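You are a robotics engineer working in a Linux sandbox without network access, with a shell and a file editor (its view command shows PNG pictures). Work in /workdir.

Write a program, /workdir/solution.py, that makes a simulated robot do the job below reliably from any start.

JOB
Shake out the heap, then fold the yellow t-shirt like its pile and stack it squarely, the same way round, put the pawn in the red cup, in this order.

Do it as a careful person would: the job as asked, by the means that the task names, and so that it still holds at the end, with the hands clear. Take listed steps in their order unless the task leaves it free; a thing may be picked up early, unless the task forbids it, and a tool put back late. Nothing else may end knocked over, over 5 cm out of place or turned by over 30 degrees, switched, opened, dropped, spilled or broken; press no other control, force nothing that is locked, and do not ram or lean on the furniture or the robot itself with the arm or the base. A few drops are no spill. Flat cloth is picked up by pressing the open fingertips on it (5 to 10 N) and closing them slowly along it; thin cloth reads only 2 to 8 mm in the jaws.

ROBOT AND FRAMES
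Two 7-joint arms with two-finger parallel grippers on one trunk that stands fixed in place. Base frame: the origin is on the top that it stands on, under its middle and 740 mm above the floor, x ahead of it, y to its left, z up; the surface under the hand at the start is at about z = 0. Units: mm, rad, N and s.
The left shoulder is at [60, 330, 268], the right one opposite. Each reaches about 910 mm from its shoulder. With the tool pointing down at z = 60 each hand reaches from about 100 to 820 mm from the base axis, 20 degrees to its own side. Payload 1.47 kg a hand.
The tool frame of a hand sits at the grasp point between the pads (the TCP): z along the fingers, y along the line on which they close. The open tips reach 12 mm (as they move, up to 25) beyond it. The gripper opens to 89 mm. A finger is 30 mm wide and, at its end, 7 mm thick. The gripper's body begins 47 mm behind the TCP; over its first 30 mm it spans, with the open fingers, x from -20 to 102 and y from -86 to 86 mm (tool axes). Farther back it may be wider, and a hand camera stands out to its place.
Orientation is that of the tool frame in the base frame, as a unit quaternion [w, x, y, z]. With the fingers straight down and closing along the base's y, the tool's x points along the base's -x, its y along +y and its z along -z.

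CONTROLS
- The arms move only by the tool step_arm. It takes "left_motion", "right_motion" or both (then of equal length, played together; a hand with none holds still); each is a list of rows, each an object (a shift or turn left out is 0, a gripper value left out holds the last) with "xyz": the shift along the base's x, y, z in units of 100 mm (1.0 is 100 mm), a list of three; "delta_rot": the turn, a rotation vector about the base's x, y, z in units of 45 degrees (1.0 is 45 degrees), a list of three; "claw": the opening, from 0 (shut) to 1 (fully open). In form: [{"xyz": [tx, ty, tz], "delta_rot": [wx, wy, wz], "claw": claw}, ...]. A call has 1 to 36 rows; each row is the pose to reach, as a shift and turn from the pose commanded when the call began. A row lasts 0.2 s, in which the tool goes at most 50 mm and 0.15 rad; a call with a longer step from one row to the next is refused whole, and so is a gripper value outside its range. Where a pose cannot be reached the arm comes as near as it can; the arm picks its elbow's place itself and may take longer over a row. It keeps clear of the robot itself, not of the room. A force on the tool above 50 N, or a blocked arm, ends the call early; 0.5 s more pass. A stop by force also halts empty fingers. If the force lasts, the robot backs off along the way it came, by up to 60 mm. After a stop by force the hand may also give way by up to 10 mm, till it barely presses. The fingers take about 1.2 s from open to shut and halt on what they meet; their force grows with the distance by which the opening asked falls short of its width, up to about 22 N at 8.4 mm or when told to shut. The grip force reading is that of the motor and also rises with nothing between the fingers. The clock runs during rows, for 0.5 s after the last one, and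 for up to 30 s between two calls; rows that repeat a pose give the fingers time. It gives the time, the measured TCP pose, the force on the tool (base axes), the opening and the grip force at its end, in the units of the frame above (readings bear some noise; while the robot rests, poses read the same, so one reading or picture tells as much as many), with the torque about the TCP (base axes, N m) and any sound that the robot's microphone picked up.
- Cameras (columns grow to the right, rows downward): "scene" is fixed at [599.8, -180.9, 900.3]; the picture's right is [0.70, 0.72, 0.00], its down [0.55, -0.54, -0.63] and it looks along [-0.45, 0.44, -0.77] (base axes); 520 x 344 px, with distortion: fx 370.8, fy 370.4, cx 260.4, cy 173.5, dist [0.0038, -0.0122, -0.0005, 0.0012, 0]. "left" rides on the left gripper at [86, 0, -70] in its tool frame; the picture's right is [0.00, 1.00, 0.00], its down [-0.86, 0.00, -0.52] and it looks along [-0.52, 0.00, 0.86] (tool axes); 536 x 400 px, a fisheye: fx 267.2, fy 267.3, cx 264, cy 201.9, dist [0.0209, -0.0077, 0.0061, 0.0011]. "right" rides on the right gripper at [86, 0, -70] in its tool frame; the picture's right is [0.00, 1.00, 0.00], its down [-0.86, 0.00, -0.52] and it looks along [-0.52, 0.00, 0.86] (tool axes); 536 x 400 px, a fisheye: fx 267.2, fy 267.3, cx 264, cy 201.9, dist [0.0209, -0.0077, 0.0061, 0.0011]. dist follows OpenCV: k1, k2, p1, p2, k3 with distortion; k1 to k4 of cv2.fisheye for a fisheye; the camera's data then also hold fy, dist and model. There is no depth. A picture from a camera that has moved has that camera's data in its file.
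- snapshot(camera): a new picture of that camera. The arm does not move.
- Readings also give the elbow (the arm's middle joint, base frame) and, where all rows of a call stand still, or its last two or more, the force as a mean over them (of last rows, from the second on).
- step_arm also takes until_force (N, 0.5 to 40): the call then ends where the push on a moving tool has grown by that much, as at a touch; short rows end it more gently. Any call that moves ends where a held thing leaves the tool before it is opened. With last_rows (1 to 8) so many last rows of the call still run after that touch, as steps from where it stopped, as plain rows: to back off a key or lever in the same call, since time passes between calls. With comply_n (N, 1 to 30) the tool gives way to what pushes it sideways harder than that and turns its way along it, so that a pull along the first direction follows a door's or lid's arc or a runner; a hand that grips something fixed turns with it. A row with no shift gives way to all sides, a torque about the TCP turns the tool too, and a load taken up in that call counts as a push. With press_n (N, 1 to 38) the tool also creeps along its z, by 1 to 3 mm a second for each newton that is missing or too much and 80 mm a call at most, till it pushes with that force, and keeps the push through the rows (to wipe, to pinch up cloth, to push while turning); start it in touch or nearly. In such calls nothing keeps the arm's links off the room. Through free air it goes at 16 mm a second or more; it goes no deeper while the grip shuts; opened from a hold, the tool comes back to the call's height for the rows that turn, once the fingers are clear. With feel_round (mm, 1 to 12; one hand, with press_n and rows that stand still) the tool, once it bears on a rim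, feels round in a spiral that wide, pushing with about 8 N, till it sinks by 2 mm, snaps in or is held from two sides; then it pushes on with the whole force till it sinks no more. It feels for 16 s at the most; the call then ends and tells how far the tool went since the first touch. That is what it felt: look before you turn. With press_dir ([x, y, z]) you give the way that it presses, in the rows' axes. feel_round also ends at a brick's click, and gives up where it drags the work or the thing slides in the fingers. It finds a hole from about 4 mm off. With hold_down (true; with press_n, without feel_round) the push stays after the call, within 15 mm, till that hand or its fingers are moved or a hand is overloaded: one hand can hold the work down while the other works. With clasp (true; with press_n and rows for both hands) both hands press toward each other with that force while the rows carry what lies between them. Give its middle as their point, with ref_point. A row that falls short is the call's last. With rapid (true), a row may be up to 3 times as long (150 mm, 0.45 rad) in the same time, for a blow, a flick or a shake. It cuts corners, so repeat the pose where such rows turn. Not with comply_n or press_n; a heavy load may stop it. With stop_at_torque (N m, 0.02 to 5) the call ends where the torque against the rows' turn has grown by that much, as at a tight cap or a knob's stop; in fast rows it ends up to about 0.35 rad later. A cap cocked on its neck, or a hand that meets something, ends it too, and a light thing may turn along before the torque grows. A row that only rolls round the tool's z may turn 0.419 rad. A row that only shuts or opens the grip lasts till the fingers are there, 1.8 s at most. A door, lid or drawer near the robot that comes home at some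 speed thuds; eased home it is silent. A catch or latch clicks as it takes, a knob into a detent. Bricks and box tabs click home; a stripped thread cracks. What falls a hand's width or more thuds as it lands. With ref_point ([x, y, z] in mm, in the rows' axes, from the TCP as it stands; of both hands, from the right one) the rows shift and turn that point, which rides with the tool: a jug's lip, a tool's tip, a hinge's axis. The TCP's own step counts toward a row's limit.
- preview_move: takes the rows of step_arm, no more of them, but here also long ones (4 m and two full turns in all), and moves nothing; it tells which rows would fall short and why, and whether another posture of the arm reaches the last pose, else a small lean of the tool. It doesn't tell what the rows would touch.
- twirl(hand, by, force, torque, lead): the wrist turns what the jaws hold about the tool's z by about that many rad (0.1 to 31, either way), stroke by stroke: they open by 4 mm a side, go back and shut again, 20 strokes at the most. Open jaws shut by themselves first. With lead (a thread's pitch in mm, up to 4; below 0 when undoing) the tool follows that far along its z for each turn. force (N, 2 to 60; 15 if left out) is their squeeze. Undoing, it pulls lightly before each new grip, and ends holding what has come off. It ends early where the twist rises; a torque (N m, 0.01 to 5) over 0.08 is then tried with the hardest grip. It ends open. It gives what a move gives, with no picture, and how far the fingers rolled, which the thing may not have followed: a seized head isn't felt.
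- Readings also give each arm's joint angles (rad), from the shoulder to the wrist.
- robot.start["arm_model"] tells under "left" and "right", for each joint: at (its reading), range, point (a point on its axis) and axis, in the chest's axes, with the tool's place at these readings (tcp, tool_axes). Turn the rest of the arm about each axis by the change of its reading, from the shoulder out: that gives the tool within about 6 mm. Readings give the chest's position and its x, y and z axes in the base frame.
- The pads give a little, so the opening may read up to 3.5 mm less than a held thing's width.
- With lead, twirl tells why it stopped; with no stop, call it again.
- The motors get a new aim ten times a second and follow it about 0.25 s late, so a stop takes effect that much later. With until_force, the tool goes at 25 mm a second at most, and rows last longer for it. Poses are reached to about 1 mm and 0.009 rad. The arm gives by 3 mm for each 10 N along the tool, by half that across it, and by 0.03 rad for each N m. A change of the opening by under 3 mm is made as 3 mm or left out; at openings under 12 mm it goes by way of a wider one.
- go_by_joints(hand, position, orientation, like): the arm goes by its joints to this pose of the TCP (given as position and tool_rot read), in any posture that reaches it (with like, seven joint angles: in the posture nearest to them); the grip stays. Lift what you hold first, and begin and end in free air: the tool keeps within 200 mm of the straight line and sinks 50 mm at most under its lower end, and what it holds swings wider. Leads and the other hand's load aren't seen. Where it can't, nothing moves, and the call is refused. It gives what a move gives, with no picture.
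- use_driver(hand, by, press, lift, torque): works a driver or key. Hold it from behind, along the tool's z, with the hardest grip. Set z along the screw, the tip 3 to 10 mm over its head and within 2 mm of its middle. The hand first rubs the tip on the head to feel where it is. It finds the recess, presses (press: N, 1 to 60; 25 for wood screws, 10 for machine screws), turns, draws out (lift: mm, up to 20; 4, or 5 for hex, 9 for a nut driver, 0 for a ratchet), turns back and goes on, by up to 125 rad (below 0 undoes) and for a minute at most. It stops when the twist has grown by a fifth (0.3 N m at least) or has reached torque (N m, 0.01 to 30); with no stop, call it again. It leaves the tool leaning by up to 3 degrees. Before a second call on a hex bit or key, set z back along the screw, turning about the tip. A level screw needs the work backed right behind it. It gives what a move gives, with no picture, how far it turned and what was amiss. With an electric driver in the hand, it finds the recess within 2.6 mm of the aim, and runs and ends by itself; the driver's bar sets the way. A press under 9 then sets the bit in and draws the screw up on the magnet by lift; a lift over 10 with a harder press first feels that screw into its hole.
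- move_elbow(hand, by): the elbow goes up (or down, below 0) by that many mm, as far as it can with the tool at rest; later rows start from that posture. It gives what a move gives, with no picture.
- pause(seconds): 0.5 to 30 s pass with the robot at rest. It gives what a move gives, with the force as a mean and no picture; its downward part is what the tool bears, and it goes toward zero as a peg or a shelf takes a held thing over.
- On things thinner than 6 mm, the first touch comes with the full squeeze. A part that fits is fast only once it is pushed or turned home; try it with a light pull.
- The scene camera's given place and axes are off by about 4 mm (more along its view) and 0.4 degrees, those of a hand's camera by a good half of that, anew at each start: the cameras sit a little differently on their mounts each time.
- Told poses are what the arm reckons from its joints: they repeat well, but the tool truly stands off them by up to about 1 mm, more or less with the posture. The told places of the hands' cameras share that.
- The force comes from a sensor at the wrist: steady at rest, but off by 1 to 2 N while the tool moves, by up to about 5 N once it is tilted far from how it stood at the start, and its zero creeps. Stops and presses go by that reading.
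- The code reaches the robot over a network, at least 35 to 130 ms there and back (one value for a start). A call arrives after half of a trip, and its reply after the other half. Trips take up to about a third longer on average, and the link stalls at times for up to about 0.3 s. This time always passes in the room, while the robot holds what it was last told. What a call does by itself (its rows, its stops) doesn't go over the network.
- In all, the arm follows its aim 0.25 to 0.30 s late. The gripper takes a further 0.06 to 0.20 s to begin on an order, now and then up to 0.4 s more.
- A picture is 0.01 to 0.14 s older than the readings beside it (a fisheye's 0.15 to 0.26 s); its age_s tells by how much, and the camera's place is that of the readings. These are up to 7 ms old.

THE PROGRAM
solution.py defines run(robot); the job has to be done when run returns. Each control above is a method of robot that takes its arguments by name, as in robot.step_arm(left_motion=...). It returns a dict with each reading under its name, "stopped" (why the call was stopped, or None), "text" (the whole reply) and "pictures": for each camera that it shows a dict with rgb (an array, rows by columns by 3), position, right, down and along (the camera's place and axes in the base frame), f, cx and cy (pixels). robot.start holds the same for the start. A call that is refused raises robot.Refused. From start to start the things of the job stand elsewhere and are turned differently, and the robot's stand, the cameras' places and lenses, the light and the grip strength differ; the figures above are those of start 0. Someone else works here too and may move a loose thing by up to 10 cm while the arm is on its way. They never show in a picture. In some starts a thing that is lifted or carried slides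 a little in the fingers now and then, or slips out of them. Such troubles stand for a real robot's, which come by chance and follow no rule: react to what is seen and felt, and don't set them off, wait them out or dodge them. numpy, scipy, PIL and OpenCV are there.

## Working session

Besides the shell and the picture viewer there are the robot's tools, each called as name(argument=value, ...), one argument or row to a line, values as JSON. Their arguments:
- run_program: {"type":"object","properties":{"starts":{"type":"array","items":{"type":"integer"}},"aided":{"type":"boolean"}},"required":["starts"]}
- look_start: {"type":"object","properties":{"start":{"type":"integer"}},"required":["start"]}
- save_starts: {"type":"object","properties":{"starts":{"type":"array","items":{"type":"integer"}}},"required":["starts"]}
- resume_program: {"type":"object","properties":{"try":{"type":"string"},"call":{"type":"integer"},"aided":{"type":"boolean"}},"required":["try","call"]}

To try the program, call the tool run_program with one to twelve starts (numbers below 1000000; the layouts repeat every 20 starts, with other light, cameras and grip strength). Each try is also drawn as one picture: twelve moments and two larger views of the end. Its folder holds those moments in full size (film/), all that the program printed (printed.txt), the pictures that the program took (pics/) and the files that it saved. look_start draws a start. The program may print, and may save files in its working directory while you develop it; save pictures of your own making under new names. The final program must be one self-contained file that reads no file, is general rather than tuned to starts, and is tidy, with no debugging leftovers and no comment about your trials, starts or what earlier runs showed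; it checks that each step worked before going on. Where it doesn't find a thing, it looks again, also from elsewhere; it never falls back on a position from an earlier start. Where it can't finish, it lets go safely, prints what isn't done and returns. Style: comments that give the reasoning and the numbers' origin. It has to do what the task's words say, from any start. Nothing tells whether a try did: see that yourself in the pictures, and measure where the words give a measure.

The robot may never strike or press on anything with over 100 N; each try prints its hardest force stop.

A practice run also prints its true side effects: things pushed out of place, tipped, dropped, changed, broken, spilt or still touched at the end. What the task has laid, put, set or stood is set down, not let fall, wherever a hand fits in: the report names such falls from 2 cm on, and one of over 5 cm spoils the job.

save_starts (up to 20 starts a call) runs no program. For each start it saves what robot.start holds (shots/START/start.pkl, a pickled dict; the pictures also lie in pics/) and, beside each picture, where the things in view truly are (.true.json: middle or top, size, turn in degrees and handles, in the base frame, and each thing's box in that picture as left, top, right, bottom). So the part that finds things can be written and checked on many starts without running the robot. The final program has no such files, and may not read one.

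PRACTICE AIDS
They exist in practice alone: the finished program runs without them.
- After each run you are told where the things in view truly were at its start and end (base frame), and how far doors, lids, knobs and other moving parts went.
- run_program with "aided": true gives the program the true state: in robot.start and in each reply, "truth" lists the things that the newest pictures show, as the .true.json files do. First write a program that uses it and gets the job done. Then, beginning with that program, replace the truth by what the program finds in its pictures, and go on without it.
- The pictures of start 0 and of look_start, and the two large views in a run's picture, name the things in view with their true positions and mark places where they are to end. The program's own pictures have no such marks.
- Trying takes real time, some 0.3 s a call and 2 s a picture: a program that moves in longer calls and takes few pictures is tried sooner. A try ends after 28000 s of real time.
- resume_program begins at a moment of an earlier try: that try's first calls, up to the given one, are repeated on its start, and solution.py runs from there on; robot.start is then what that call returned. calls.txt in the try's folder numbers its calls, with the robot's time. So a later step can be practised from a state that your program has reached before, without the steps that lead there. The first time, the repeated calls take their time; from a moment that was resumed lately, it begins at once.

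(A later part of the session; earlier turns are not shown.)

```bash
        self.check_held(HANDS)
        self.release({hand: unit(80) for hand in HANDS})

    def spread(self):
        """Shake the shirt out and leave it flat, face down, with the collar away from the robot."""
        ends, laid_by = None, []
        if self.on_pile:
            self.pinch_top(self.pile.origin, self.pile_top + 10)
            ends, laid_by = self.lay_by_ends(), ['tips']
        for _ in range(16):
            view, shirt = self.find_shirt(name='spread')
            body, misses = fit_outline(shirt, FLAT_OUTLINE)
            hems = [edge[:2] for edge in straight_edges(shirt, 2 * HALF_WIDTH - 10, 26) if edge[2] < 15]
            face_up = area((view.teal | view.red) & shirt) > 150
            log('spread', laid_by[-3:], 'whole', body.origin, body.angle, misses.mean(), misses.max(), 'hem', *[(e[0].origin.round().tolist(), round(e[0].angle), round(e[1]), round(float(e[2]), 1)) for e in straight_edges(shirt, 276, 26)[:1]], 'area', area(shirt), 'print', area((view.teal | view.red) & shirt))  #DBG
            if laid_by[-1:] == ['hem'] and not face_up and misses.mean() < 4.8 and misses.max() < 26:
                return body, shirt
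            if laid_by[-1:] == ['hem'] and face_up and misses.mean() < 9 and hems:
                self.lay_aside(*hems[0])
                laid_by.append('aside')
            elif hems and laid_by and laid_by[-3:] != ['hem'] * 3:
                self.lay_by_hem(*hems[0])
                laid_by.append('hem')
            elif laid_by[-1:] == ['tips'] and laid_by[-3:] != ['tips'] * 3:
                ends = self.lay_by_sleeves(shirt, ends)
                laid_by.append('tips')
            else:
                self.pick_up(shirt)
                ends, laid_by = self.lay_by_ends(), ['tips']
            if self.arms.reading['time_s'] > V['limit']: raise Setback('time')  #DBG
        raise Setback('the shirt does not come to lie flat')

    # ------------------------------------------------------------ folding

    def fold_in(self, body, shirt, side, v, line, reach=None, height=14.0):
        """Turn the edge of one side over the line at u = `line`, taking hold of it at v.

        `reach` is how far from the middle that edge lies when pulled straight, if not as it is seen;
        `height` is where it is let go.
        """
        arms = self.arms
        inward = -side * body.u
        edge = side * extent(body, shirt, v=v, band=12)[side > 0]
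        log('fold_in', side, v, 'edge', edge)  #DBG
        if edge < line + 22:
            return
        p = arms.stance('right', [body.at(side * edge, v), body.at(0, v)], heading(inward))[1]
        depth = self.pinch_edge(lambda depth: {'right': (placed(p, body.at(side * (edge - depth), v)), inward)})
        start = arms.now('right')
        first, last = side * body.local(start)[0], 2 * line - (max(edge, reach or 0) - depth)
        radius = (first - last) / 2
        # Over an arc a little flatter than a half circle, so that the rest is never dragged.
        arc = [placed(start, body.at(side * (last + radius * (1 + np.cos(turn))), v),
                      6 + 0.9 * radius * np.sin(turn) + (height - 6) * turn / np.pi)
               for turn in np.radians([35, 70, 105, 140, 180])]
        arms.go({'right': arc}, step=V['arcstep'])
        self.release({'right': inward}, sweep=V['sweep'] if reach else 30, up=V['up'] if reach else 3)

    def tighten(self, body, side, v, edge, excess):
        """Draw a flap further in where its fold bulges: a pinch from above takes only the flap."""
        arms = self.arms
        inward = -side * body.u
        p = arms.stance('right', [body.at(side * (edge - 32), v)], heading(inward))[1]
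        log('tighten', side, v, edge, excess)  #DBG
        # The pinch itself takes in 14 mm.
        if self.pinch({'right': (p, inward)}, opening=24, press=4, floor=8) and excess > 16:
            arms.go({'right': shifted(arms.now('right'), inward * (excess - 14), 8)}, step=10)
        self.release({'right': inward}, sweep=4)

    def fold_sides(self, body, shirt):
        """Fold both sides onto the back, to the pile's width; returns the strip."""
        half = self.pile_size[0] / 2 + 3
        middle = body.at(0, LENGTH / 2)
        # The lower part first, which keeps the hem's corner clean. A fold is 7 mm round.
        if V['order']:  #DBG
            for side in (1, -1): self.fold_in(body, shirt, side, V['hemv'], half - V['hemin'])  #DBG
            shirt = self.find_shirt(middle, 430, 8, 'side')[1]  #DBG
        for side, height in ((1, V['z1']), (-1, V['z2'])):
            if not V['order']:
                self.fold_in(body, shirt, side, V['hemv'], half - V['hemin'])
                shirt = self.find_shirt(middle, 430, 8, 'side')[1]
            self.fold_in(body, shirt, side, V['slv'], half, V['reach'], height)
        for _ in range(6):
            shirt = self.find_shirt(middle, 430, 8, 'strip')[1]
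            places = [(side * extent(body, shirt, v=v, band=12)[side > 0], side, v)
                      for side in (1, -1) for v in range(30, 331, 20)]
            edge, side, v = max(places)
            log('strip', box_around(shirt, body.angle)[1], 'half', half, np.array([p[0] for p in places[:16]]), np.array([p[0] for p in places[16:]]), 'neck', body.local([t for t in self.arms.truth if t['name'] == 'yellow t-shirt'][0]['neck']) if self.arms.truth else '')  #DBG
            if edge < half + V['tol']:
                return shirt
            if edge > half + 30:
                self.fold_in(body, shirt, side, v, half - 7, height=24)
            else:
                self.tighten(body, side, v, edge, edge - half)
        raise Setback('the sides do not stay folded')

    def pair(self, frame, v, z, tilt=0.0, half=GRIP_U, toe=0.0):
        """Both hands on a folded shirt, with the jaws along it and both cameras to the right."""
        return {hand: pose(frame.at(SIDE[hand] * half, v), z, frame.angle - 90 - SIDE[hand] * toe,
                           tilt * frame.v - SIDE[hand] * APART * frame.u) for hand in HANDS}

    def fold_up(self, body, shirt):
        """Carry the hem up to the shoulders; returns roughly where the folded shirt then lies."""
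        arms = self.arms
        strip, size = box_around(shirt, body.angle)
        hem = {hand: extent(strip, shirt, u=SIDE[hand] * GRIP_U)[0] for hand in HANDS}
        depth = self.pinch_edge(lambda depth: {hand: (self.pair(strip, hem[hand] + depth, 0)[hand], strip.v)
                                               for hand in HANDS[::-1]}, floor=8)
        # The hem is to end just under the shoulders, 12 mm short of the collar's tips; what the
        # jaws hold falls forward as they open.
        goal = size[1] / 2 - 12 - V['short'] - (depth - 10)
        starts = {hand: arms.now(hand) for hand in HANDS}
        radius = {hand: (goal - strip.local(p)[1]) / 2 for hand, p in starts.items()}
        arc = [arms.eased({hand: shifted(p, strip.v * radius[hand] * (1 - np.cos(turn)),
                                         0.85 * radius[hand] * np.sin(turn) + 14 * turn / np.pi)
                           for hand, p in starts.items()}, strip.v)
               for turn in np.radians([30, 60, 90, 120, 150, 180])]
        arms.go(in_turn(*arc), step=35)
        self.check_held(HANDS)
        self.release({hand: strip.v for hand in HANDS})
        return Frame(strip.at(0, LENGTH / 4), strip.angle)

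    def measure_folded(self, guess, name=None):
        """The frame and outline of the folded shirt on the table, which must be of the pile's size."""
        shirt = self.find_shirt(guess.origin, 370, 12, name)[1]
        frame, size = box_around(shirt, guess.angle)
        log('packet', frame.origin, frame.angle, size, area(shirt) / size.prod())  #DBG
        # It gathers by about 10 mm across when it is carried.
        if np.abs(size - self.pile_size - [15, 5]).max() > 30 or area(shirt) < 0.78 * size.prod():
            raise Setback('the fold is not neat')
        return frame, shirt

    # ------------------------------------------------------------ stacking

    def spin(self, folded):
        """Turn the folded shirt round on the table, so that both hands can reach its collar end.

        Two spread fingertips at 10 N take all layers along; much less slips, much more crumples.
        The shirt ends slanted, or the right wrist would be stretched straight as it scoops.
        """
        arms = self.arms
        to = np.array([arms.wall - 150, self.lane])
        angle = arms.azimuth('right', to - [60, GRIP_U]) + 30 - TOE
        p = pose(folded.at(0, -10), 14, folded.angle + 90)
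        arms.swing('right', placed(p, z=CLEAR))
        arms.go({'right': [placed(p, z=40), p]}, step=[40, 15], opening=70)
        arms.go({'right': arms.now('right')}, hold=3, press_n=10)
        start = arms.now('right')
        way = np.r_[to + 10 * unit(angle) - start[:2], 0, angle - 183 - folded.angle, 0, 0]
        # The fingers open as they turn, which keeps the cloth between them smooth.
        arms.play({'right': [(start + way * part, 70 + (WIDE - 70) * part) for part in np.linspace(0, 1, 26)[1:]]},
                  press_n=10)
        return Frame(to, angle)

    def scoop(self, folded, shirt, depth):
        """Take all layers at both shoulders, one hand after the other, and lift them a little.

        Returns where the hands then hold, or None if a layer stayed behind and all was laid back.
        """
        arms = self.arms
        edges = {}
        for hand in HANDS[::-1]:
            line = Frame(folded.at(SIDE[hand] * (V['half'] + 4), -75), folded.angle - SIDE[hand] * TOE)
            edges[hand] = line.at(0, extent(line, shirt, u=0, band=12)[0])
            p = pose(edges[hand] + depth * line.v, 0, line.angle - 90, 15 * line.v)
            self.pinch({hand: (p, line.v)}, opening=depth + 12, press=8, curl=V['curl'])
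            p = shifted(arms.now(hand), up=6)
            p[4:] = 15 * folded.v - SIDE[hand] * (22 if hand == 'right' else 5) * folded.u    # room for the other
            arms.go({hand: p})
        v = np.mean([folded.local(arms.now(hand))[1] for hand in HANDS])
        half = norm(arms.now('left')[:2] - arms.now('right')[:2]) / 2
        if all(arms.gap(hand) > HELD for hand in HANDS):
            arms.go(arms.eased(self.pair(folded, v + 25, 70, 10, half + 2, TOE), folded.v), step=25)
            behind = [View(arms.picture(hand, 'lifted'), 3).yellow[near(edges[hand] + 8 * folded.v, 10)].mean() for hand in HANDS]
            log('left behind', *behind)  #DBG
            if max(behind) < 0.3:
                return v, half
        arms.go(self.pair(folded, v - 12, 18, 0, half, TOE), step=20)
        self.release({hand: -folded.v for hand in HANDS})
        return None

    def stack(self, guess):
        """Hang the folded shirt by its collar end and lay it on the pile, which turns it face up."""
        arms, pile = self.arms, self.pile
        for depth in (V['depth'], 48, 44):
            folded, shirt = self.measure_folded(guess, 'spun')
            held = self.scoop(folded, shirt, depth)
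            if held:
                break
        else:
            raise Setback('the folded shirt could not be picked up whole')
        v, half = held[0], held[1] + V['pull']
        arms.go(in_turn(*[arms.eased(self.pair(folded, v + ahead, z, 0, half, TOE), folded.v)
                          for ahead, z in ((60, 190), (40, 270))]), step=30)
        self.check_held(HANDS)
        # The fold meets the pile at its near edge, then the hands sweep forward and down. Measured
        # from that edge and the pile's top; the fingers point back along the cloth where they can.
        path = ((-5, 230), (10, 165), (85, 125), (140, 75), (160, 35), (167, 17))
        self.on_pile = True
        arms.go(in_turn(*[arms.eased(self.pair(pile, ahead - self.pile_size[1] / 2, self.pile_top + up, -40, half, TOE), pile.v)
                          for ahead, up in path]), step=[35, 25, 25, 25, 15, 10])
        self.check_held(HANDS)
        self.release({hand: pile.v for hand in HANDS}, sweep=30)

    def check_stack(self):
        view = self.look(self.pile.origin, 400, self.pile_top + 20, name='placed')
        cloth = ndimage.binary_fill_holes(view.yellow) & near(self.pile.origin, 260) & (GRID[..., 0] < self.arms.wall - 20)
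        local = self.pile.local(GRID[blobs(morph(cloth, cv2.MORPH_OPEN, 6))[0]])
        log('placed', local.min(0), local.max(0), *[(self.pile.local(k.origin).round().tolist(), round(wrap(k.angle - self.pile.angle))) for k in view.kites()])  #DBG

    def do_shirt(self):
        body, shirt = self.spread()
        shirt = self.fold_sides(body, shirt)
        guess = self.spin(self.measure_folded(self.fold_up(body, shirt), 'packet')[0])
        self.find_pile(self.pile.origin)
        self.stack(guess)
        self.check_stack()

    # ------------------------------------------------------------ the pawn

    def find_pawn_and_cup(self):
        """The pawn's patch (None if it is in the cup) and the cup's middle, from as many looks as it takes."""
        pawn = cup = None
        for spot in ((330, 300), (450, 330), (300, 50), (520, 100), (350, -250)):
            view = self.look(spot, 450, PAWN_HEIGHT / 2, name='things')
            cups = cups_in(View(view.picture, CUP_HEIGHT))
            cup = cups[0] if cup is None and cups else cup
            pawn = next(iter(pawns_in(view)), None) if pawn is None else pawn
            if cup is not None and pawn is not None:
                return GRID[pawn].mean(0), cup
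        raise Setback('the pawn is nowhere to be seen' if pawn is None else 'the red cup is nowhere to be seen')

    def plan_carry(self, pawn, cup, lie=None):
        """The hand that serves best, and its poses at the pawn and in the cup.

        Both have the same lean about the closing line, so that the pawn is upright again in the cup.
        `lie` is the way in which a fallen pawn points.
        """
        arms = self.arms
        arms.free_y = max(arms.free_y, pawn[1] + 60, cup[1] + 55)
        # What the hand must keep off, as (middle, radius, top): the arms' own columns and the pile.
        posts = [(arms.shoulder[hand][:2], 80, np.inf) for hand in HANDS]
        if self.pile is not None:
            posts += [(xy, 55, self.pile_top + 50) for xy in box_corners(self.pile, self.pile_size / 2 - 40)]
        points = np.vstack([HULL, [[x, y, 0] for x in (-FINGER, FINGER) for y in (-32, 32)]])

        def best(hand, lean, xy, height, posts, yaws):
            options = []
            for yaw in yaws:
                p = pose(xy, 13 + FINGER * np.sin(np.radians(abs(lean))), yaw, lean * unit(yaw))
                at = p[:3] + rotation(p).apply(points)
                crowding = sum(max(0.0, 15 - np.maximum(np.linalg.norm(at[:, :2] - middle, axis=1) - radius, at[:, 2] - top).min())
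                               for middle, radius, top in posts)
                strain = max(arms.strain(hand, q) for q in (p, placed(p, z=100), peering(p, height)))
                options.append((crowding + strain + 0.03 * abs(yaw - arms.azimuth(hand, xy)), p))
            return cheapest(options)

        yaws = np.arange(-180, 240, 15)
        plans = []
        for hand in HANDS:
            for lean in range(-30, 31, 6):
                take = best(hand, lean, pawn, PAWN_HEIGHT / 2, posts + [(cup, 46, CUP_HEIGHT)],
                            yaws if lie is None else wrap(lie) + np.array([-180, 0, 180]))
                put = best(hand, lean, cup, CUP_HEIGHT, posts, yaws)
                plans.append((take[0] + put[0] + abs(lean), hand, take[1], put[1]))
        log('plan', *cheapest(plans))  #DBG
        return cheapest(plans)[1:]

    def peer_at(self, hand, p, height, detect):
        """Bring the hand close to the thing at p and return where it stands now; it may have been moved."""
        for _ in range(3):
            self.arms.swing(hand, peering(p, height))
            found = [xy for xy in detect(View(self.arms.picture(hand), height)) if norm(xy - p[:2]) < 130]
            log('peer', p[:2], *found, [(t['name'], t['centre'][:2]) for t in self.arms.truth or [] if t['name'] in ('pawn', 'red cup')])  #DBG
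            if not found:
                break
            xy = min(found, key=lambda xy: norm(xy - p[:2]))
            if norm(xy - p[:2]) < 20:
                return xy
            p = placed(p, xy)
        return None

    def do_pawn(self):
        arms = self.arms
        pawn, cup = self.find_pawn_and_cup()
        log('things', pawn, cup)  #DBG
        hand, take, put = self.plan_carry(pawn, cup)
        self.make_room(hand)
        pawn = self.peer_at(hand, take, PAWN_HEIGHT / 2, lambda view: [GRID[spot].mean(0) for spot in pawns_in(view)])
        if pawn is None:
            raise Setback('the pawn is not where it was seen')
        take = placed(take, pawn)
        back = np.r_[rotation(take).apply([0, 0, -1]), 0, 0, 0]
        arms.go({hand: [take + 60 * back, take]}, step=[30, 15], opening=50)
        arms.go({hand: take}, opening=0, hold=1)
        arms.go({hand: [take + 20 * back, take + 130 * back]}, step=[10, 30])
        if abs(arms.gap(hand) - PAWN_WIDTH) > 8:
            raise Setback('the pawn is not in the jaws')
        cup = self.peer_at(hand, put, CUP_HEIGHT, cups_in)
        # Leaning fingers need more of the cup's width on one side.
        put = placed(put, cup + 0.3 * put[4:])
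        arms.go({hand: [placed(put, z=110), placed(put, z=CUP_HEIGHT + 25)]}, step=[30, 15])
        arms.go({hand: shifted(put, up=-4)}, step=5, until_force=5)
        log('down', arms.now(hand)[2] - put[2])  #DBG
        arms.go({hand: arms.now(hand)}, opening=PAWN_WIDTH + 10, hold=2)
        arms.go({hand: placed(arms.now(hand), z=110)}, step=20)
        arms.go({hand: peering(put, CUP_HEIGHT)}, opening=WIDE)
        arms.picture(hand, 'incup')


def run(robot):
    V.update(VARIANTS.get(start_no(robot), {})); log('START', start_no(robot), V)  #DBG
    global TOE; TOE = V['toe']  #DBG
    job = Job(robot)
    job.survey()
    for attempt in range(3 if V['shirt'] else 0):
        try:
            job.do_shirt()
            break
        except Setback as setback:
            log('SETBACK', setback)  #DBG
            job.put_down()
            if job.arms.reading['time_s'] > V['limit'] - 60: break  #DBG
    if V['pawn']:
        try: job.do_pawn()
        except Setback as setback: log('SETBACK', setback)
E
python3 - <<'E'
def sub(s,a,b,n=1):
    assert s.count(a)>=1,a
    return s.replace(a,b)
s=open('/workdir/src/b_vision.py').read()
s=sub(s,"HALF_WIDTH, ARMPIT, LENGTH = 143.0, 222.0, 380.0","HALF_WIDTH, ARMPIT, LENGTH, CUFF = 143.0, 222.0, 380.0, 80.0")
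s=sub(s,'''# The lines that a flat shirt's outline follows (not at the sleeves, which lie as they fall) ...''','''# The lines that a flat shirt's outline follows; not at the sleeves, which lie as they fall.''')
s=s[:s.index("# ... and those that show")]+s[s.index("\n\nclass View"):]
s=sub(s,'''def fit_folded(''','''def folded_in(view):
    """All yellow cloth, and the kite of a folded shirt: one with cloth all round it (or None)."""
    cloth = ndimage.binary_fill_holes(view.yellow)
    kites = [kite for kite in view.kites() if cloth[hull_region(box_corners(kite, (65, 75)))].mean() > 0.97]
    return cloth, next(iter(kites), None)


def fit_folded(''')
s=sub(s,"The middle and radius of the rim","The middle of the rim")
s=sub(s,"found.append((fit[:2], fit[2]))","found.append(fit[:2])")
open('/workdir/src/b_vision.py','w').write(s)
s=open('/workdir/src/a_motion.py').read()
s=sub(s,'''def in_turn(''','''def peering(p, height):
    """Turned like p, with the thing at its place and that height 190 mm from the camera, clear of the fingers."""
    return np.r_[[*p[:2], height] - rotation(p).apply([40, 0, 90]), p[3:]]


def in_turn(''')
open('/workdir/src/a_motion.py','w').write(s)
E
cat > src/v3.py <<'E'
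V=dict(shirt=0,pawn=1,limit=260,cuff=0,hemz=400,pause=2,drag=0,order=0,hemv=60,hemin=7,slv=255,reach=220,z1=18,z2=30,sweep=15,up=8,arcstep=22,tol=14,short=10,toe=0,half=60,depth=40,curl=16,pull=5)
VARIANTS={}
E
cat > tools/t_plan.py <<'E'
import sys;sys.path.insert(0,'/workdir/tools')
from t_flat import *
import time
for s in range(20):
    j=job_for(s);T={t['name']:t for t in j.T}
    if 'pawn' not in T or 'red cup' not in T: print(s,'missing');continue
    pw,c=[np.array(T[k]['centre'][:2]) for k in('pawn','red cup')];t0=time.time()
    h,a,b=j.plan_carry(pw,c)
    print(s,h,a.round().astype(int),b.round().astype(int),[round(j.arms.strain(h,q)) for q in (a,peering(a,23),b,peering(b,58))],round(time.time()-t0,1))
print(j.arms.strain('left',PARK['left']), j.arms.vantage('left',(330,300),450).round())
E
python3 tools/t_plan.py
```

```text
placed [-97, -91] [90, 111] [(array([5.18118943, 2.14695091]), 8.004793485233535)]
placed [-82, -92] [102, 102] [(array([-0.03634373,  9.86409259]), -8.75317953399886)]
0 left [217 608  13  45   0   0] [342 625  13  30   0   0] [0, 0, 0, 0] 0.9
1 right [277 366  15  60   3   5] [367 284  15  60   3   5] [0, 0, 0, 0] 0.5
2 right [201 314  13  45   0   0] [409 218  13  60   0   0] [0, 0, 0, 0] 0.5
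3 left [210 421  18  30 -16  -9] [336 450  18 -15 -17   5] [0, 0, 0, 0] 0.5
4 right [201 392  16 135  -8   8] [322 367  16  75   3  12] [0, 0, 0, 0] 0.5
5 right [157 268  13 105   0   0] [321 273  13  60   0   0] [0, 0, 0, 0] 0.5
6 left [183 604  13  45   0   0] [457 555  13  30   0   0] [0, 0, 0, 0] 0.5
7 right [175 244  15  90   0   6] [272 350  15  75   2   6] [0, 0, 0, 0] 0.5
8 right [161 214  16  90   0  12] [281 384  16  45   8   8] [0, 0, 0, 0] 0.6
9 right [186 430  19 120 -12  21] [319 421  19  75   6  23] [0, 0, 0, 0] 0.5
10 right [170 366  15 150  -5   3] [354 343  15  60   3   5] [0, 0, 0, 0] 0.5
11 right [194 232  13  75   0   0] [344 313  13  60   0   0] [0, 0, 0, 0] 0.5
12 right [220 234  13  75   0   0] [367 291  13  60   0   0] [0, 0, 0, 0] 0.5
13 right [186 369  15 150  -5   3] [410 235  15  60   3   5] [0, 0, 0, 0] 0.5
14 right [154 262  18 -15 -17   5] [336 358  18 210  16   9] [0, 0, 0, 0] 0.4
15 right [294 263  16  75   3  12] [340 356  16  75   3  12] [0, 0, 0, 0] 0.4
16 left [173 604  13  45   0   0] [342 578  13  45   0   0] [0, 0, 0, 0] 0.4
17 right [184 282  15 105  -2   6] [357 314  15  60   3   5] [0, 0, 0, 0] 0.5
18 right [196 256  13  75   0   0] [388 244  13  60   0   0] [0, 0, 0, 0] 0.5
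19 right [171 217  13  75   0   0] [288 240  13  75   0   0] [0, 0, 0, 0] 0.5
0.0 [273. 321. 338. -20.  13.  -5.]
```

```bash
cd /workdir && ls src tools && wc -l src/*.py && cat src/a_motion.py
```

```text
src:
a_motion.py
b_vision.py
c_job.py
v1.py
v2.py
v3.py
x1.py

tools:
env.py
fk.py
geo.py
ik.py
last.sh
lg.py
mk.py
orth.py
sheet.py
t_edges.py
t_flat.py
t_plan.py
t_vis.py
tab.py
  302 src/a_motion.py
  284 src/b_vision.py
  700 src/c_job.py
   11 src/v1.py
    2 src/v2.py
    2 src/v3.py
  111 src/x1.py
 1412 total
"""Shake out the heap, fold the yellow t-shirt like its pile, stack it, and put the pawn in the red cup.

The shirt is hung by a tip to find its corners, spread face down with two hands, folded at both
sides and then in half, and turned over as it is laid on the pile. Each step is checked by the
jaws' opening and by a picture; a step that fails is repeated, or the shirt is spread anew.
Lengths are in mm, angles in degrees and forces in N.
"""
import cv2
import numpy as np
from scipy import ndimage, optimize
from scipy.spatial.transform import Rotation
import json, time  #DBG
T0 = time.time()  #DBG
def log(*a):  #DBG
    with open('log.txt', 'a') as f: print(*[np.round(x).astype(int).tolist() if isinstance(x, np.ndarray) else round(float(x), 2) if isinstance(x, (float, np.floating)) else x for x in a], file=f)  #DBG

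HANDS = ('left', 'right')
SIDE = {'left': 1, 'right': -1}

# The gripper, from its data sheet.
WIDE = 89.0         # full opening
TIP = 24.5          # how far the shut fingertips reach beyond the TCP
FINGER = 15.0       # half a finger's width
EYE = np.array([86.0, 0.0, -70.0 - TIP])    # the hand's camera, in tool axes from the fingertips
# The arm, from robot.start["arm_model"].
UPPER_ARM, FOREARM = 298.0, 351.0
WRIST_BACK, WRIST_ASIDE = 247.0, 76.0   # where joint 6 sits, from the TCP
STRETCH = (180.0, 635.0)                # shoulder to joint 6, with a reserve at both ends
ELBOW_SIDE, WRIST_SIDE = 110.0, 85.0    # how far their housings stand out to the side
# Outer points of the hand's camera, body and wrist, in tool axes from the fingertips.
HULL = np.array([[104, 0, -85], [104, 0, -115], [-65, 0, -125], [-65, 0, -165], [0, 62, -75],
                 [0, -62, -75], [0, 50, -270], [0, -50, -270], [50, 0, -270], [-50, 0, -270]], float)


class Setback(Exception):
    """A step did not work; the caller lets go and tries again."""


# ---------------------------------------------------------------- plane geometry

def unit(angle):
    return np.array([np.cos(np.radians(angle)), np.sin(np.radians(angle))])


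def heading(vector):
    return float(np.degrees(np.arctan2(vector[1], vector[0])))


def norm(vector):
    return float(np.linalg.norm(vector))


def wrap(angle, half=180.0):
    return (angle + half) % (2 * half) - half


def cheapest(options):
    return min(options, key=lambda option: option[0])


class Frame:
    """Axes on the table: v runs along `angle`, u to the left of it."""

    def __init__(self, origin, angle):
        self.origin, self.angle = np.array(origin[:2], float), float(angle)
        self.u, self.v = unit(angle + 90), unit(angle)

    def at(self, u, v):
        return self.origin + np.multiply.outer(u, self.u) + np.multiply.outer(v, self.v)

    def local(self, points):
        offset = np.asarray(points)[..., :2] - self.origin
        return np.stack([offset @ self.u, offset @ self.v], -1)


# ---------------------------------------------------------------- poses
# A pose is [x, y, z, yaw, lean x, lean y]: the place of the shut fingertips, the way in which the
# camera stands out (the jaws close across it), and how far the fingers point away from plumb.

def pose(xy, z, yaw, lean=(0.0, 0.0)):
    return np.array([xy[0], xy[1], z, yaw, lean[0], lean[1]], float)


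def shifted(p, by=(0.0, 0.0), up=0.0):
    return p + [by[0], by[1], up, 0, 0, 0]


def placed(p, xy=None, z=None):
    return pose(p if xy is None else xy, p[2] if z is None else z, p[3], p[4:])


def leaning(p):
    return Rotation.from_rotvec([p[5], -p[4], 0], degrees=True)


def rotation(p):
    return leaning(p) * Rotation.from_euler('xz', [180, p[3]], degrees=True)


def tcp(p):
    return p[:3] - TIP * rotation(p).apply([0, 0, 1])


def peering(p, height):
    """Turned like p, with the thing at its place and that height 190 mm from the camera, clear of the fingers."""
    return np.r_[[*p[:2], height] - rotation(p).apply([40, 0, 90]), p[3:]]


def in_turn(*stations):
    """Turn a series of {hand: pose} into {hand: series of poses}."""
    return {hand: [station[hand] for station in stations] for hand in stations[0]}


class Arms:
    """Moves the hands through fingertip poses and keeps the latest reading."""

    def __init__(self, robot):
        self.robot, self.reading = robot, robot.start
        self.shoulder = {hand: np.add(robot.start['chest position'], robot.start['arm_model'][hand]['point'][0])
                         for hand in HANDS}
        self.opening = {hand: self.reading[hand + '_opening'] for hand in HANDS}
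        self.wall = np.inf      # x of the wall beyond the table, once it has been seen
        # A pale wall to the left can't be told from the table, so the arms keep to where the left
        # one stands at the start, and later to where things are seen to stand.
        self.free_y = max(self.shoulder['left'][1] + ELBOW_SIDE + 15, self.reading['left_position'][1] + 60)
        self.n = 0; self.truth = robot.start.get('truth')  #DBG

    def note(self, tag, hands=HANDS):  #DBG
        l = self.reading; self.n += 1  #DBG
        import sys; tag = tag or next(f.f_code.co_name for f in (sys._getframe(k) for k in range(2, 9)) if f.f_code.co_name not in ('go', 'play', 'swing', 'note', '<genexpr>'))  #DBG
        log(f"[{self.n}] t={l['time_s']:.1f} r={time.time()-T0:.0f} {tag}", *[f"{h[0].upper()}{self.now(h).round().astype(int).tolist()} F{np.round(l[h+'_contact_force']).astype(int).tolist()} o={l[h+'_opening']} q={np.round(l[h+'_joint angles'],1).tolist()}" for h in hands], f"ey={l['left_elbow'][1]:.0f}" if l['left_elbow'][1] > 365 else '', ('STOP ' + l['stopped'][:110]) if l['stopped'] else '', *['NOTE ' + x[:170] for x in l['text'].split('\n') if any(k in x for k in ('short', 'sound', 'hardest press', 'reach', 'clear'))])  #DBG
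    def now(self, hand):
        w, x, y, z = self.reading[hand + '_tool_rot']
        tool = Rotation.from_quat([x, y, z, w])
        along = tool.apply([0, 0, 1])
        tips = self.reading[hand + '_position'] + TIP * along
        p = pose(tips, tips[2], 0, np.degrees(np.arccos(np.clip(-along[2], -1, 1))) * unit(heading(along)))
        # The joints tell which full turn the wrist is on, so that it is never wound into its stop.
        joints = self.reading[hand + '_joint angles']
        rough = -SIDE[hand] * np.degrees(joints[0] + joints[2] - joints[6])
        p[3] = rough + wrap(heading((leaning(p).inv() * tool).apply([1, 0, 0])) - rough)
        return p

    def gap(self, hand):
        return self.reading[hand + '_opening']

    def force(self, hand):
        return np.array(self.reading[hand + '_contact_force'])

    def azimuth(self, hand, point):
        return heading(point[:2] - self.shoulder[hand][:2])

    def strain(self, hand, p):
        """By how many mm and degrees a pose breaks the limits of the arm and the room."""
        tool = rotation(p)
        top = p[:3] - (WRIST_BACK + TIP) * tool.apply([0, 0, 1])
        azimuth = self.azimuth(hand, top)
        wrist = top - WRIST_ASIDE * leaning(p).apply([*unit(azimuth), 0]) - self.shoulder[hand]
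        stretch = norm(wrist)
        bend = (UPPER_ARM ** 2 + stretch ** 2 - FOREARM ** 2) / (2 * UPPER_ARM * stretch)
        rise = np.arctan2(wrist[2], norm(wrist[:2])) + np.arccos(np.clip(bend, -1, 1))
        elbow, (ahead, aside) = UPPER_ARM * np.cos(rise), unit(azimuth)
        far, left = (p[:3] + tool.apply(HULL)).max(0)[:2]
        arm_left = self.shoulder[hand][1] + max(elbow * aside + ELBOW_SIDE * abs(ahead), wrist[1] + WRIST_SIDE * abs(ahead))
        excess = (stretch - STRETCH[1], STRETCH[0] - stretch,
                  abs(p[3] - azimuth) - 155,                                # joint 7 ends at 175
                  far - (self.wall - 12), max(left, arm_left) - self.free_y,
                  # A left elbow that leans back swings out to the left as the arm turns to the right.
                  -elbow - 45 if hand == 'left' and azimuth < 0 else 0)
        return sum(max(0.0, amount) for amount in excess)

    def eased(self, poses, along=None):
        """Add to all of {hand: pose} the least common lean (along one way, if given) that fits."""
        ways = [unit(angle) for angle in range(0, 360, 30)] if along is None else [along, -along]
        best = (np.inf, poses)
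        for amount in range(0, 56, 4):
            if amount >= best[0]:
                break
            for way in ways:
                trial = {hand: p + [0, 0, 0, 0, *(amount * way)] for hand, p in poses.items()}
                cost = amount + 3 * sum(self.strain(hand, p) for hand, p in trial.items())
                if cost < best[0]:
                    best = (cost, trial)
        if best[0] > 70: log('STRAIN', best[0], *best[1].values())  #DBG
        return best[1]

    def stance(self, hand, points, closing):
        """The cost and pose of a hand at the first point, jaws along `closing`, that reaches them all.

        It leans only about the closing line, so that both fingertips meet the table together.
        """
        azimuth = self.azimuth(hand, points[0])
        options = []
        for yaw in (azimuth + wrap(closing + quarter - azimuth) for quarter in (90, -90)):
            for lean in range(-40, 51, 5):
                poses = [pose(point, 0, yaw, lean * unit(yaw)) for point in points]
                cost = abs(lean) + 0.1 * abs(yaw - azimuth) + 3 * sum(self.strain(hand, p) for p in poses)
                options.append((cost, poses[0]))
        return cheapest(options)

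    def vantage(self, hand, xy, height):
        """A pose whose camera looks down on xy from that height, or from as near it as it can.

        With a lean of 14 degrees toward the camera, plumb lies in the middle of the picture's
        clear part; the picture's long side is best laid along y.
        """
        outward = unit(self.azimuth(hand, np.asarray(xy)))
        options = []
        for yaw in range(-180, 181, 20):
            for lean in (14, 2, 26):
                for aside in (0, 50, 100, 150, -50):
                    p = pose((0, 0), 0, yaw, lean * unit(yaw))
                    p[:3] = [*(xy + aside * outward), height] - rotation(p).apply(EYE)
                    cost = 3 * self.strain(hand, p) + 0.2 * abs(yaw) + abs(lean - 14) + 0.5 * abs(aside)
                    options.append((cost, p))
        return cheapest(options)[1]

    def play(self, paths, **options):
        """Run {hand: [(pose, opening or None), ...]} row by row, 36 rows to a call."""
        count, done = len(next(iter(paths.values()))), 0
        while done < count:
            batch = {hand: path[done:done + 36] for hand, path in paths.items()}
            holding = [hand for hand in paths if self.opening[hand] == 0]
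            motions = {}
            for hand, path in batch.items():
                start = self.now(hand)
                motions[hand + '_motion'] = rows = []
                for p, opening in path:
                    if opening is not None:
                        self.opening[hand] = opening
                    turn = rotation(p) * rotation(start).inv()
                    rows.append({'xyz': ((tcp(p) - tcp(start)) / 100).tolist(),
                                 'delta_rot': (turn.as_rotvec(degrees=True) / 45).tolist(),
                                 'claw': float(np.clip(self.opening[hand] / WIDE, 0, 1))})
            self.reading = self.robot.step_arm(**motions, **options)
            self.note('', paths)  #DBG
            stopped = self.reading['stopped']
            if not stopped:
                done += 36
            elif 'until_force' in options:
                return
            elif 'left the tool' in stopped and not any(self.opening[hand] == 0 for hand in holding):
                # Cloth that drops off open fingers ends the call too: go on from the nearest row.
                misses = sum(np.linalg.norm([p - self.now(hand) for p, _ in path], axis=1)
                             for hand, path in batch.items())
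                done += int(np.argmin(misses)) + 1
            else:
                raise Setback(stopped)

    def go(self, goals, step=45.0, turn=8.0, opening=None, hold=0, **options):
        """Move in straight lines through {hand: pose or list of poses}.

        `step` (mm) and `turn` limit a row, a little under the robot's 50 mm and 0.15 rad; `step`
        and `opening` may also be lists, with one value for each leg.
        """
        goals = {hand: goal if isinstance(goal, list) else [goal] for hand, goal in goals.items()}
        here = {hand: self.now(hand) for hand in goals}
        paths = {hand: [] for hand in goals}
        for leg in range(len(next(iter(goals.values())))):
            leg_step = step[leg] if isinstance(step, list) else step
            leg_opening = opening[leg] if isinstance(opening, list) else opening
            ways = {hand: goals[hand][leg] - here[hand] for hand in goals}
            rows = max(1, *(int(np.ceil(max(norm(way[:3]) / leg_step, norm(way[3:]) / turn)))
                            for way in ways.values()))
            for hand, way in ways.items():
                paths[hand] += [(here[hand] + way * (row + 1) / rows, leg_opening) for row in range(rows)]
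                here[hand] = goals[hand][leg]
        self.play({hand: path + path[-1:] * hold for hand, path in paths.items()}, **options)

    def swing(self, hand, p):
        """Go through free air by the joints, which also puts the elbow back straight up."""
        azimuth = self.azimuth(hand, p)
        radius = norm(tcp(p)[:2] - self.shoulder[hand][:2])
        pitch = (radius - 480) / 300 + (330 - p[2]) / 500   # rough; it only picks the posture
        mirror = -SIDE[hand]
        like = [mirror * np.radians(azimuth), pitch, 0, 2.0, 0, 1.2, mirror * np.radians(azimuth - p[3])]
        x, y, z, w = rotation(p).as_quat()
        try:
            self.reading = self.robot.go_by_joints(hand=hand, position=tcp(p).tolist(),
                                                   orientation=[w, x, y, z], like=like)
        except self.robot.Refused as refusal:
            log('REFUSED', refusal)  #DBG
            return self.go({hand: p})
        self.note('swing', [hand])  #DBG
        if self.reading['stopped']:
            raise Setback(self.reading['stopped'])

    def rise(self, z, hands=HANDS):
        """Take empty hands straight up to z at least, and open them wide for the cameras."""
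        goals = {hand: placed(self.now(hand), z=max(z, self.now(hand)[2])) for hand in hands
                 if self.now(hand)[2] < z - 10 or self.opening[hand] < WIDE - 3}
        if goals:
            self.go(goals, opening=WIDE)

    def picture(self, hand, name=None):
        reply = self.robot.snapshot(camera=hand)
        self.n += 1; p = reply['pictures'][hand]; self.truth = reply.get('truth'); t = next((t for t in self.truth or [] if t['name'] == 'yellow t-shirt'), None)  #DBG
        import sys; name = name or next(f.f_code.co_name for f in (sys._getframe(k) for k in range(1, 9)) if f.f_code.co_name not in ('look', 'view', 'look_at_shirt', 'picture', '<genexpr>'))  #DBG
        log(f'[{self.n}] snap', hand, name, {k: np.round(t[k]).astype(int).tolist() if k != 'lies_open' else t[k] for k in ('own_corners', 'neck', 'top_z', 'lies_open')} if t else '')  #DBG
        cv2.imwrite(f'v{self.n:03d}_{name}.png', p['rgb'][:, :, ::-1])  #DBG
        json.dump({**{k: (v.tolist() if isinstance(v, np.ndarray) else v) for k, v in p.items() if k != 'rgb'}, 'truth': t, 'all': self.truth}, open(f'v{self.n:03d}_{name}.json', 'w'))  #DBG
        return reply['pictures'][hand]
```

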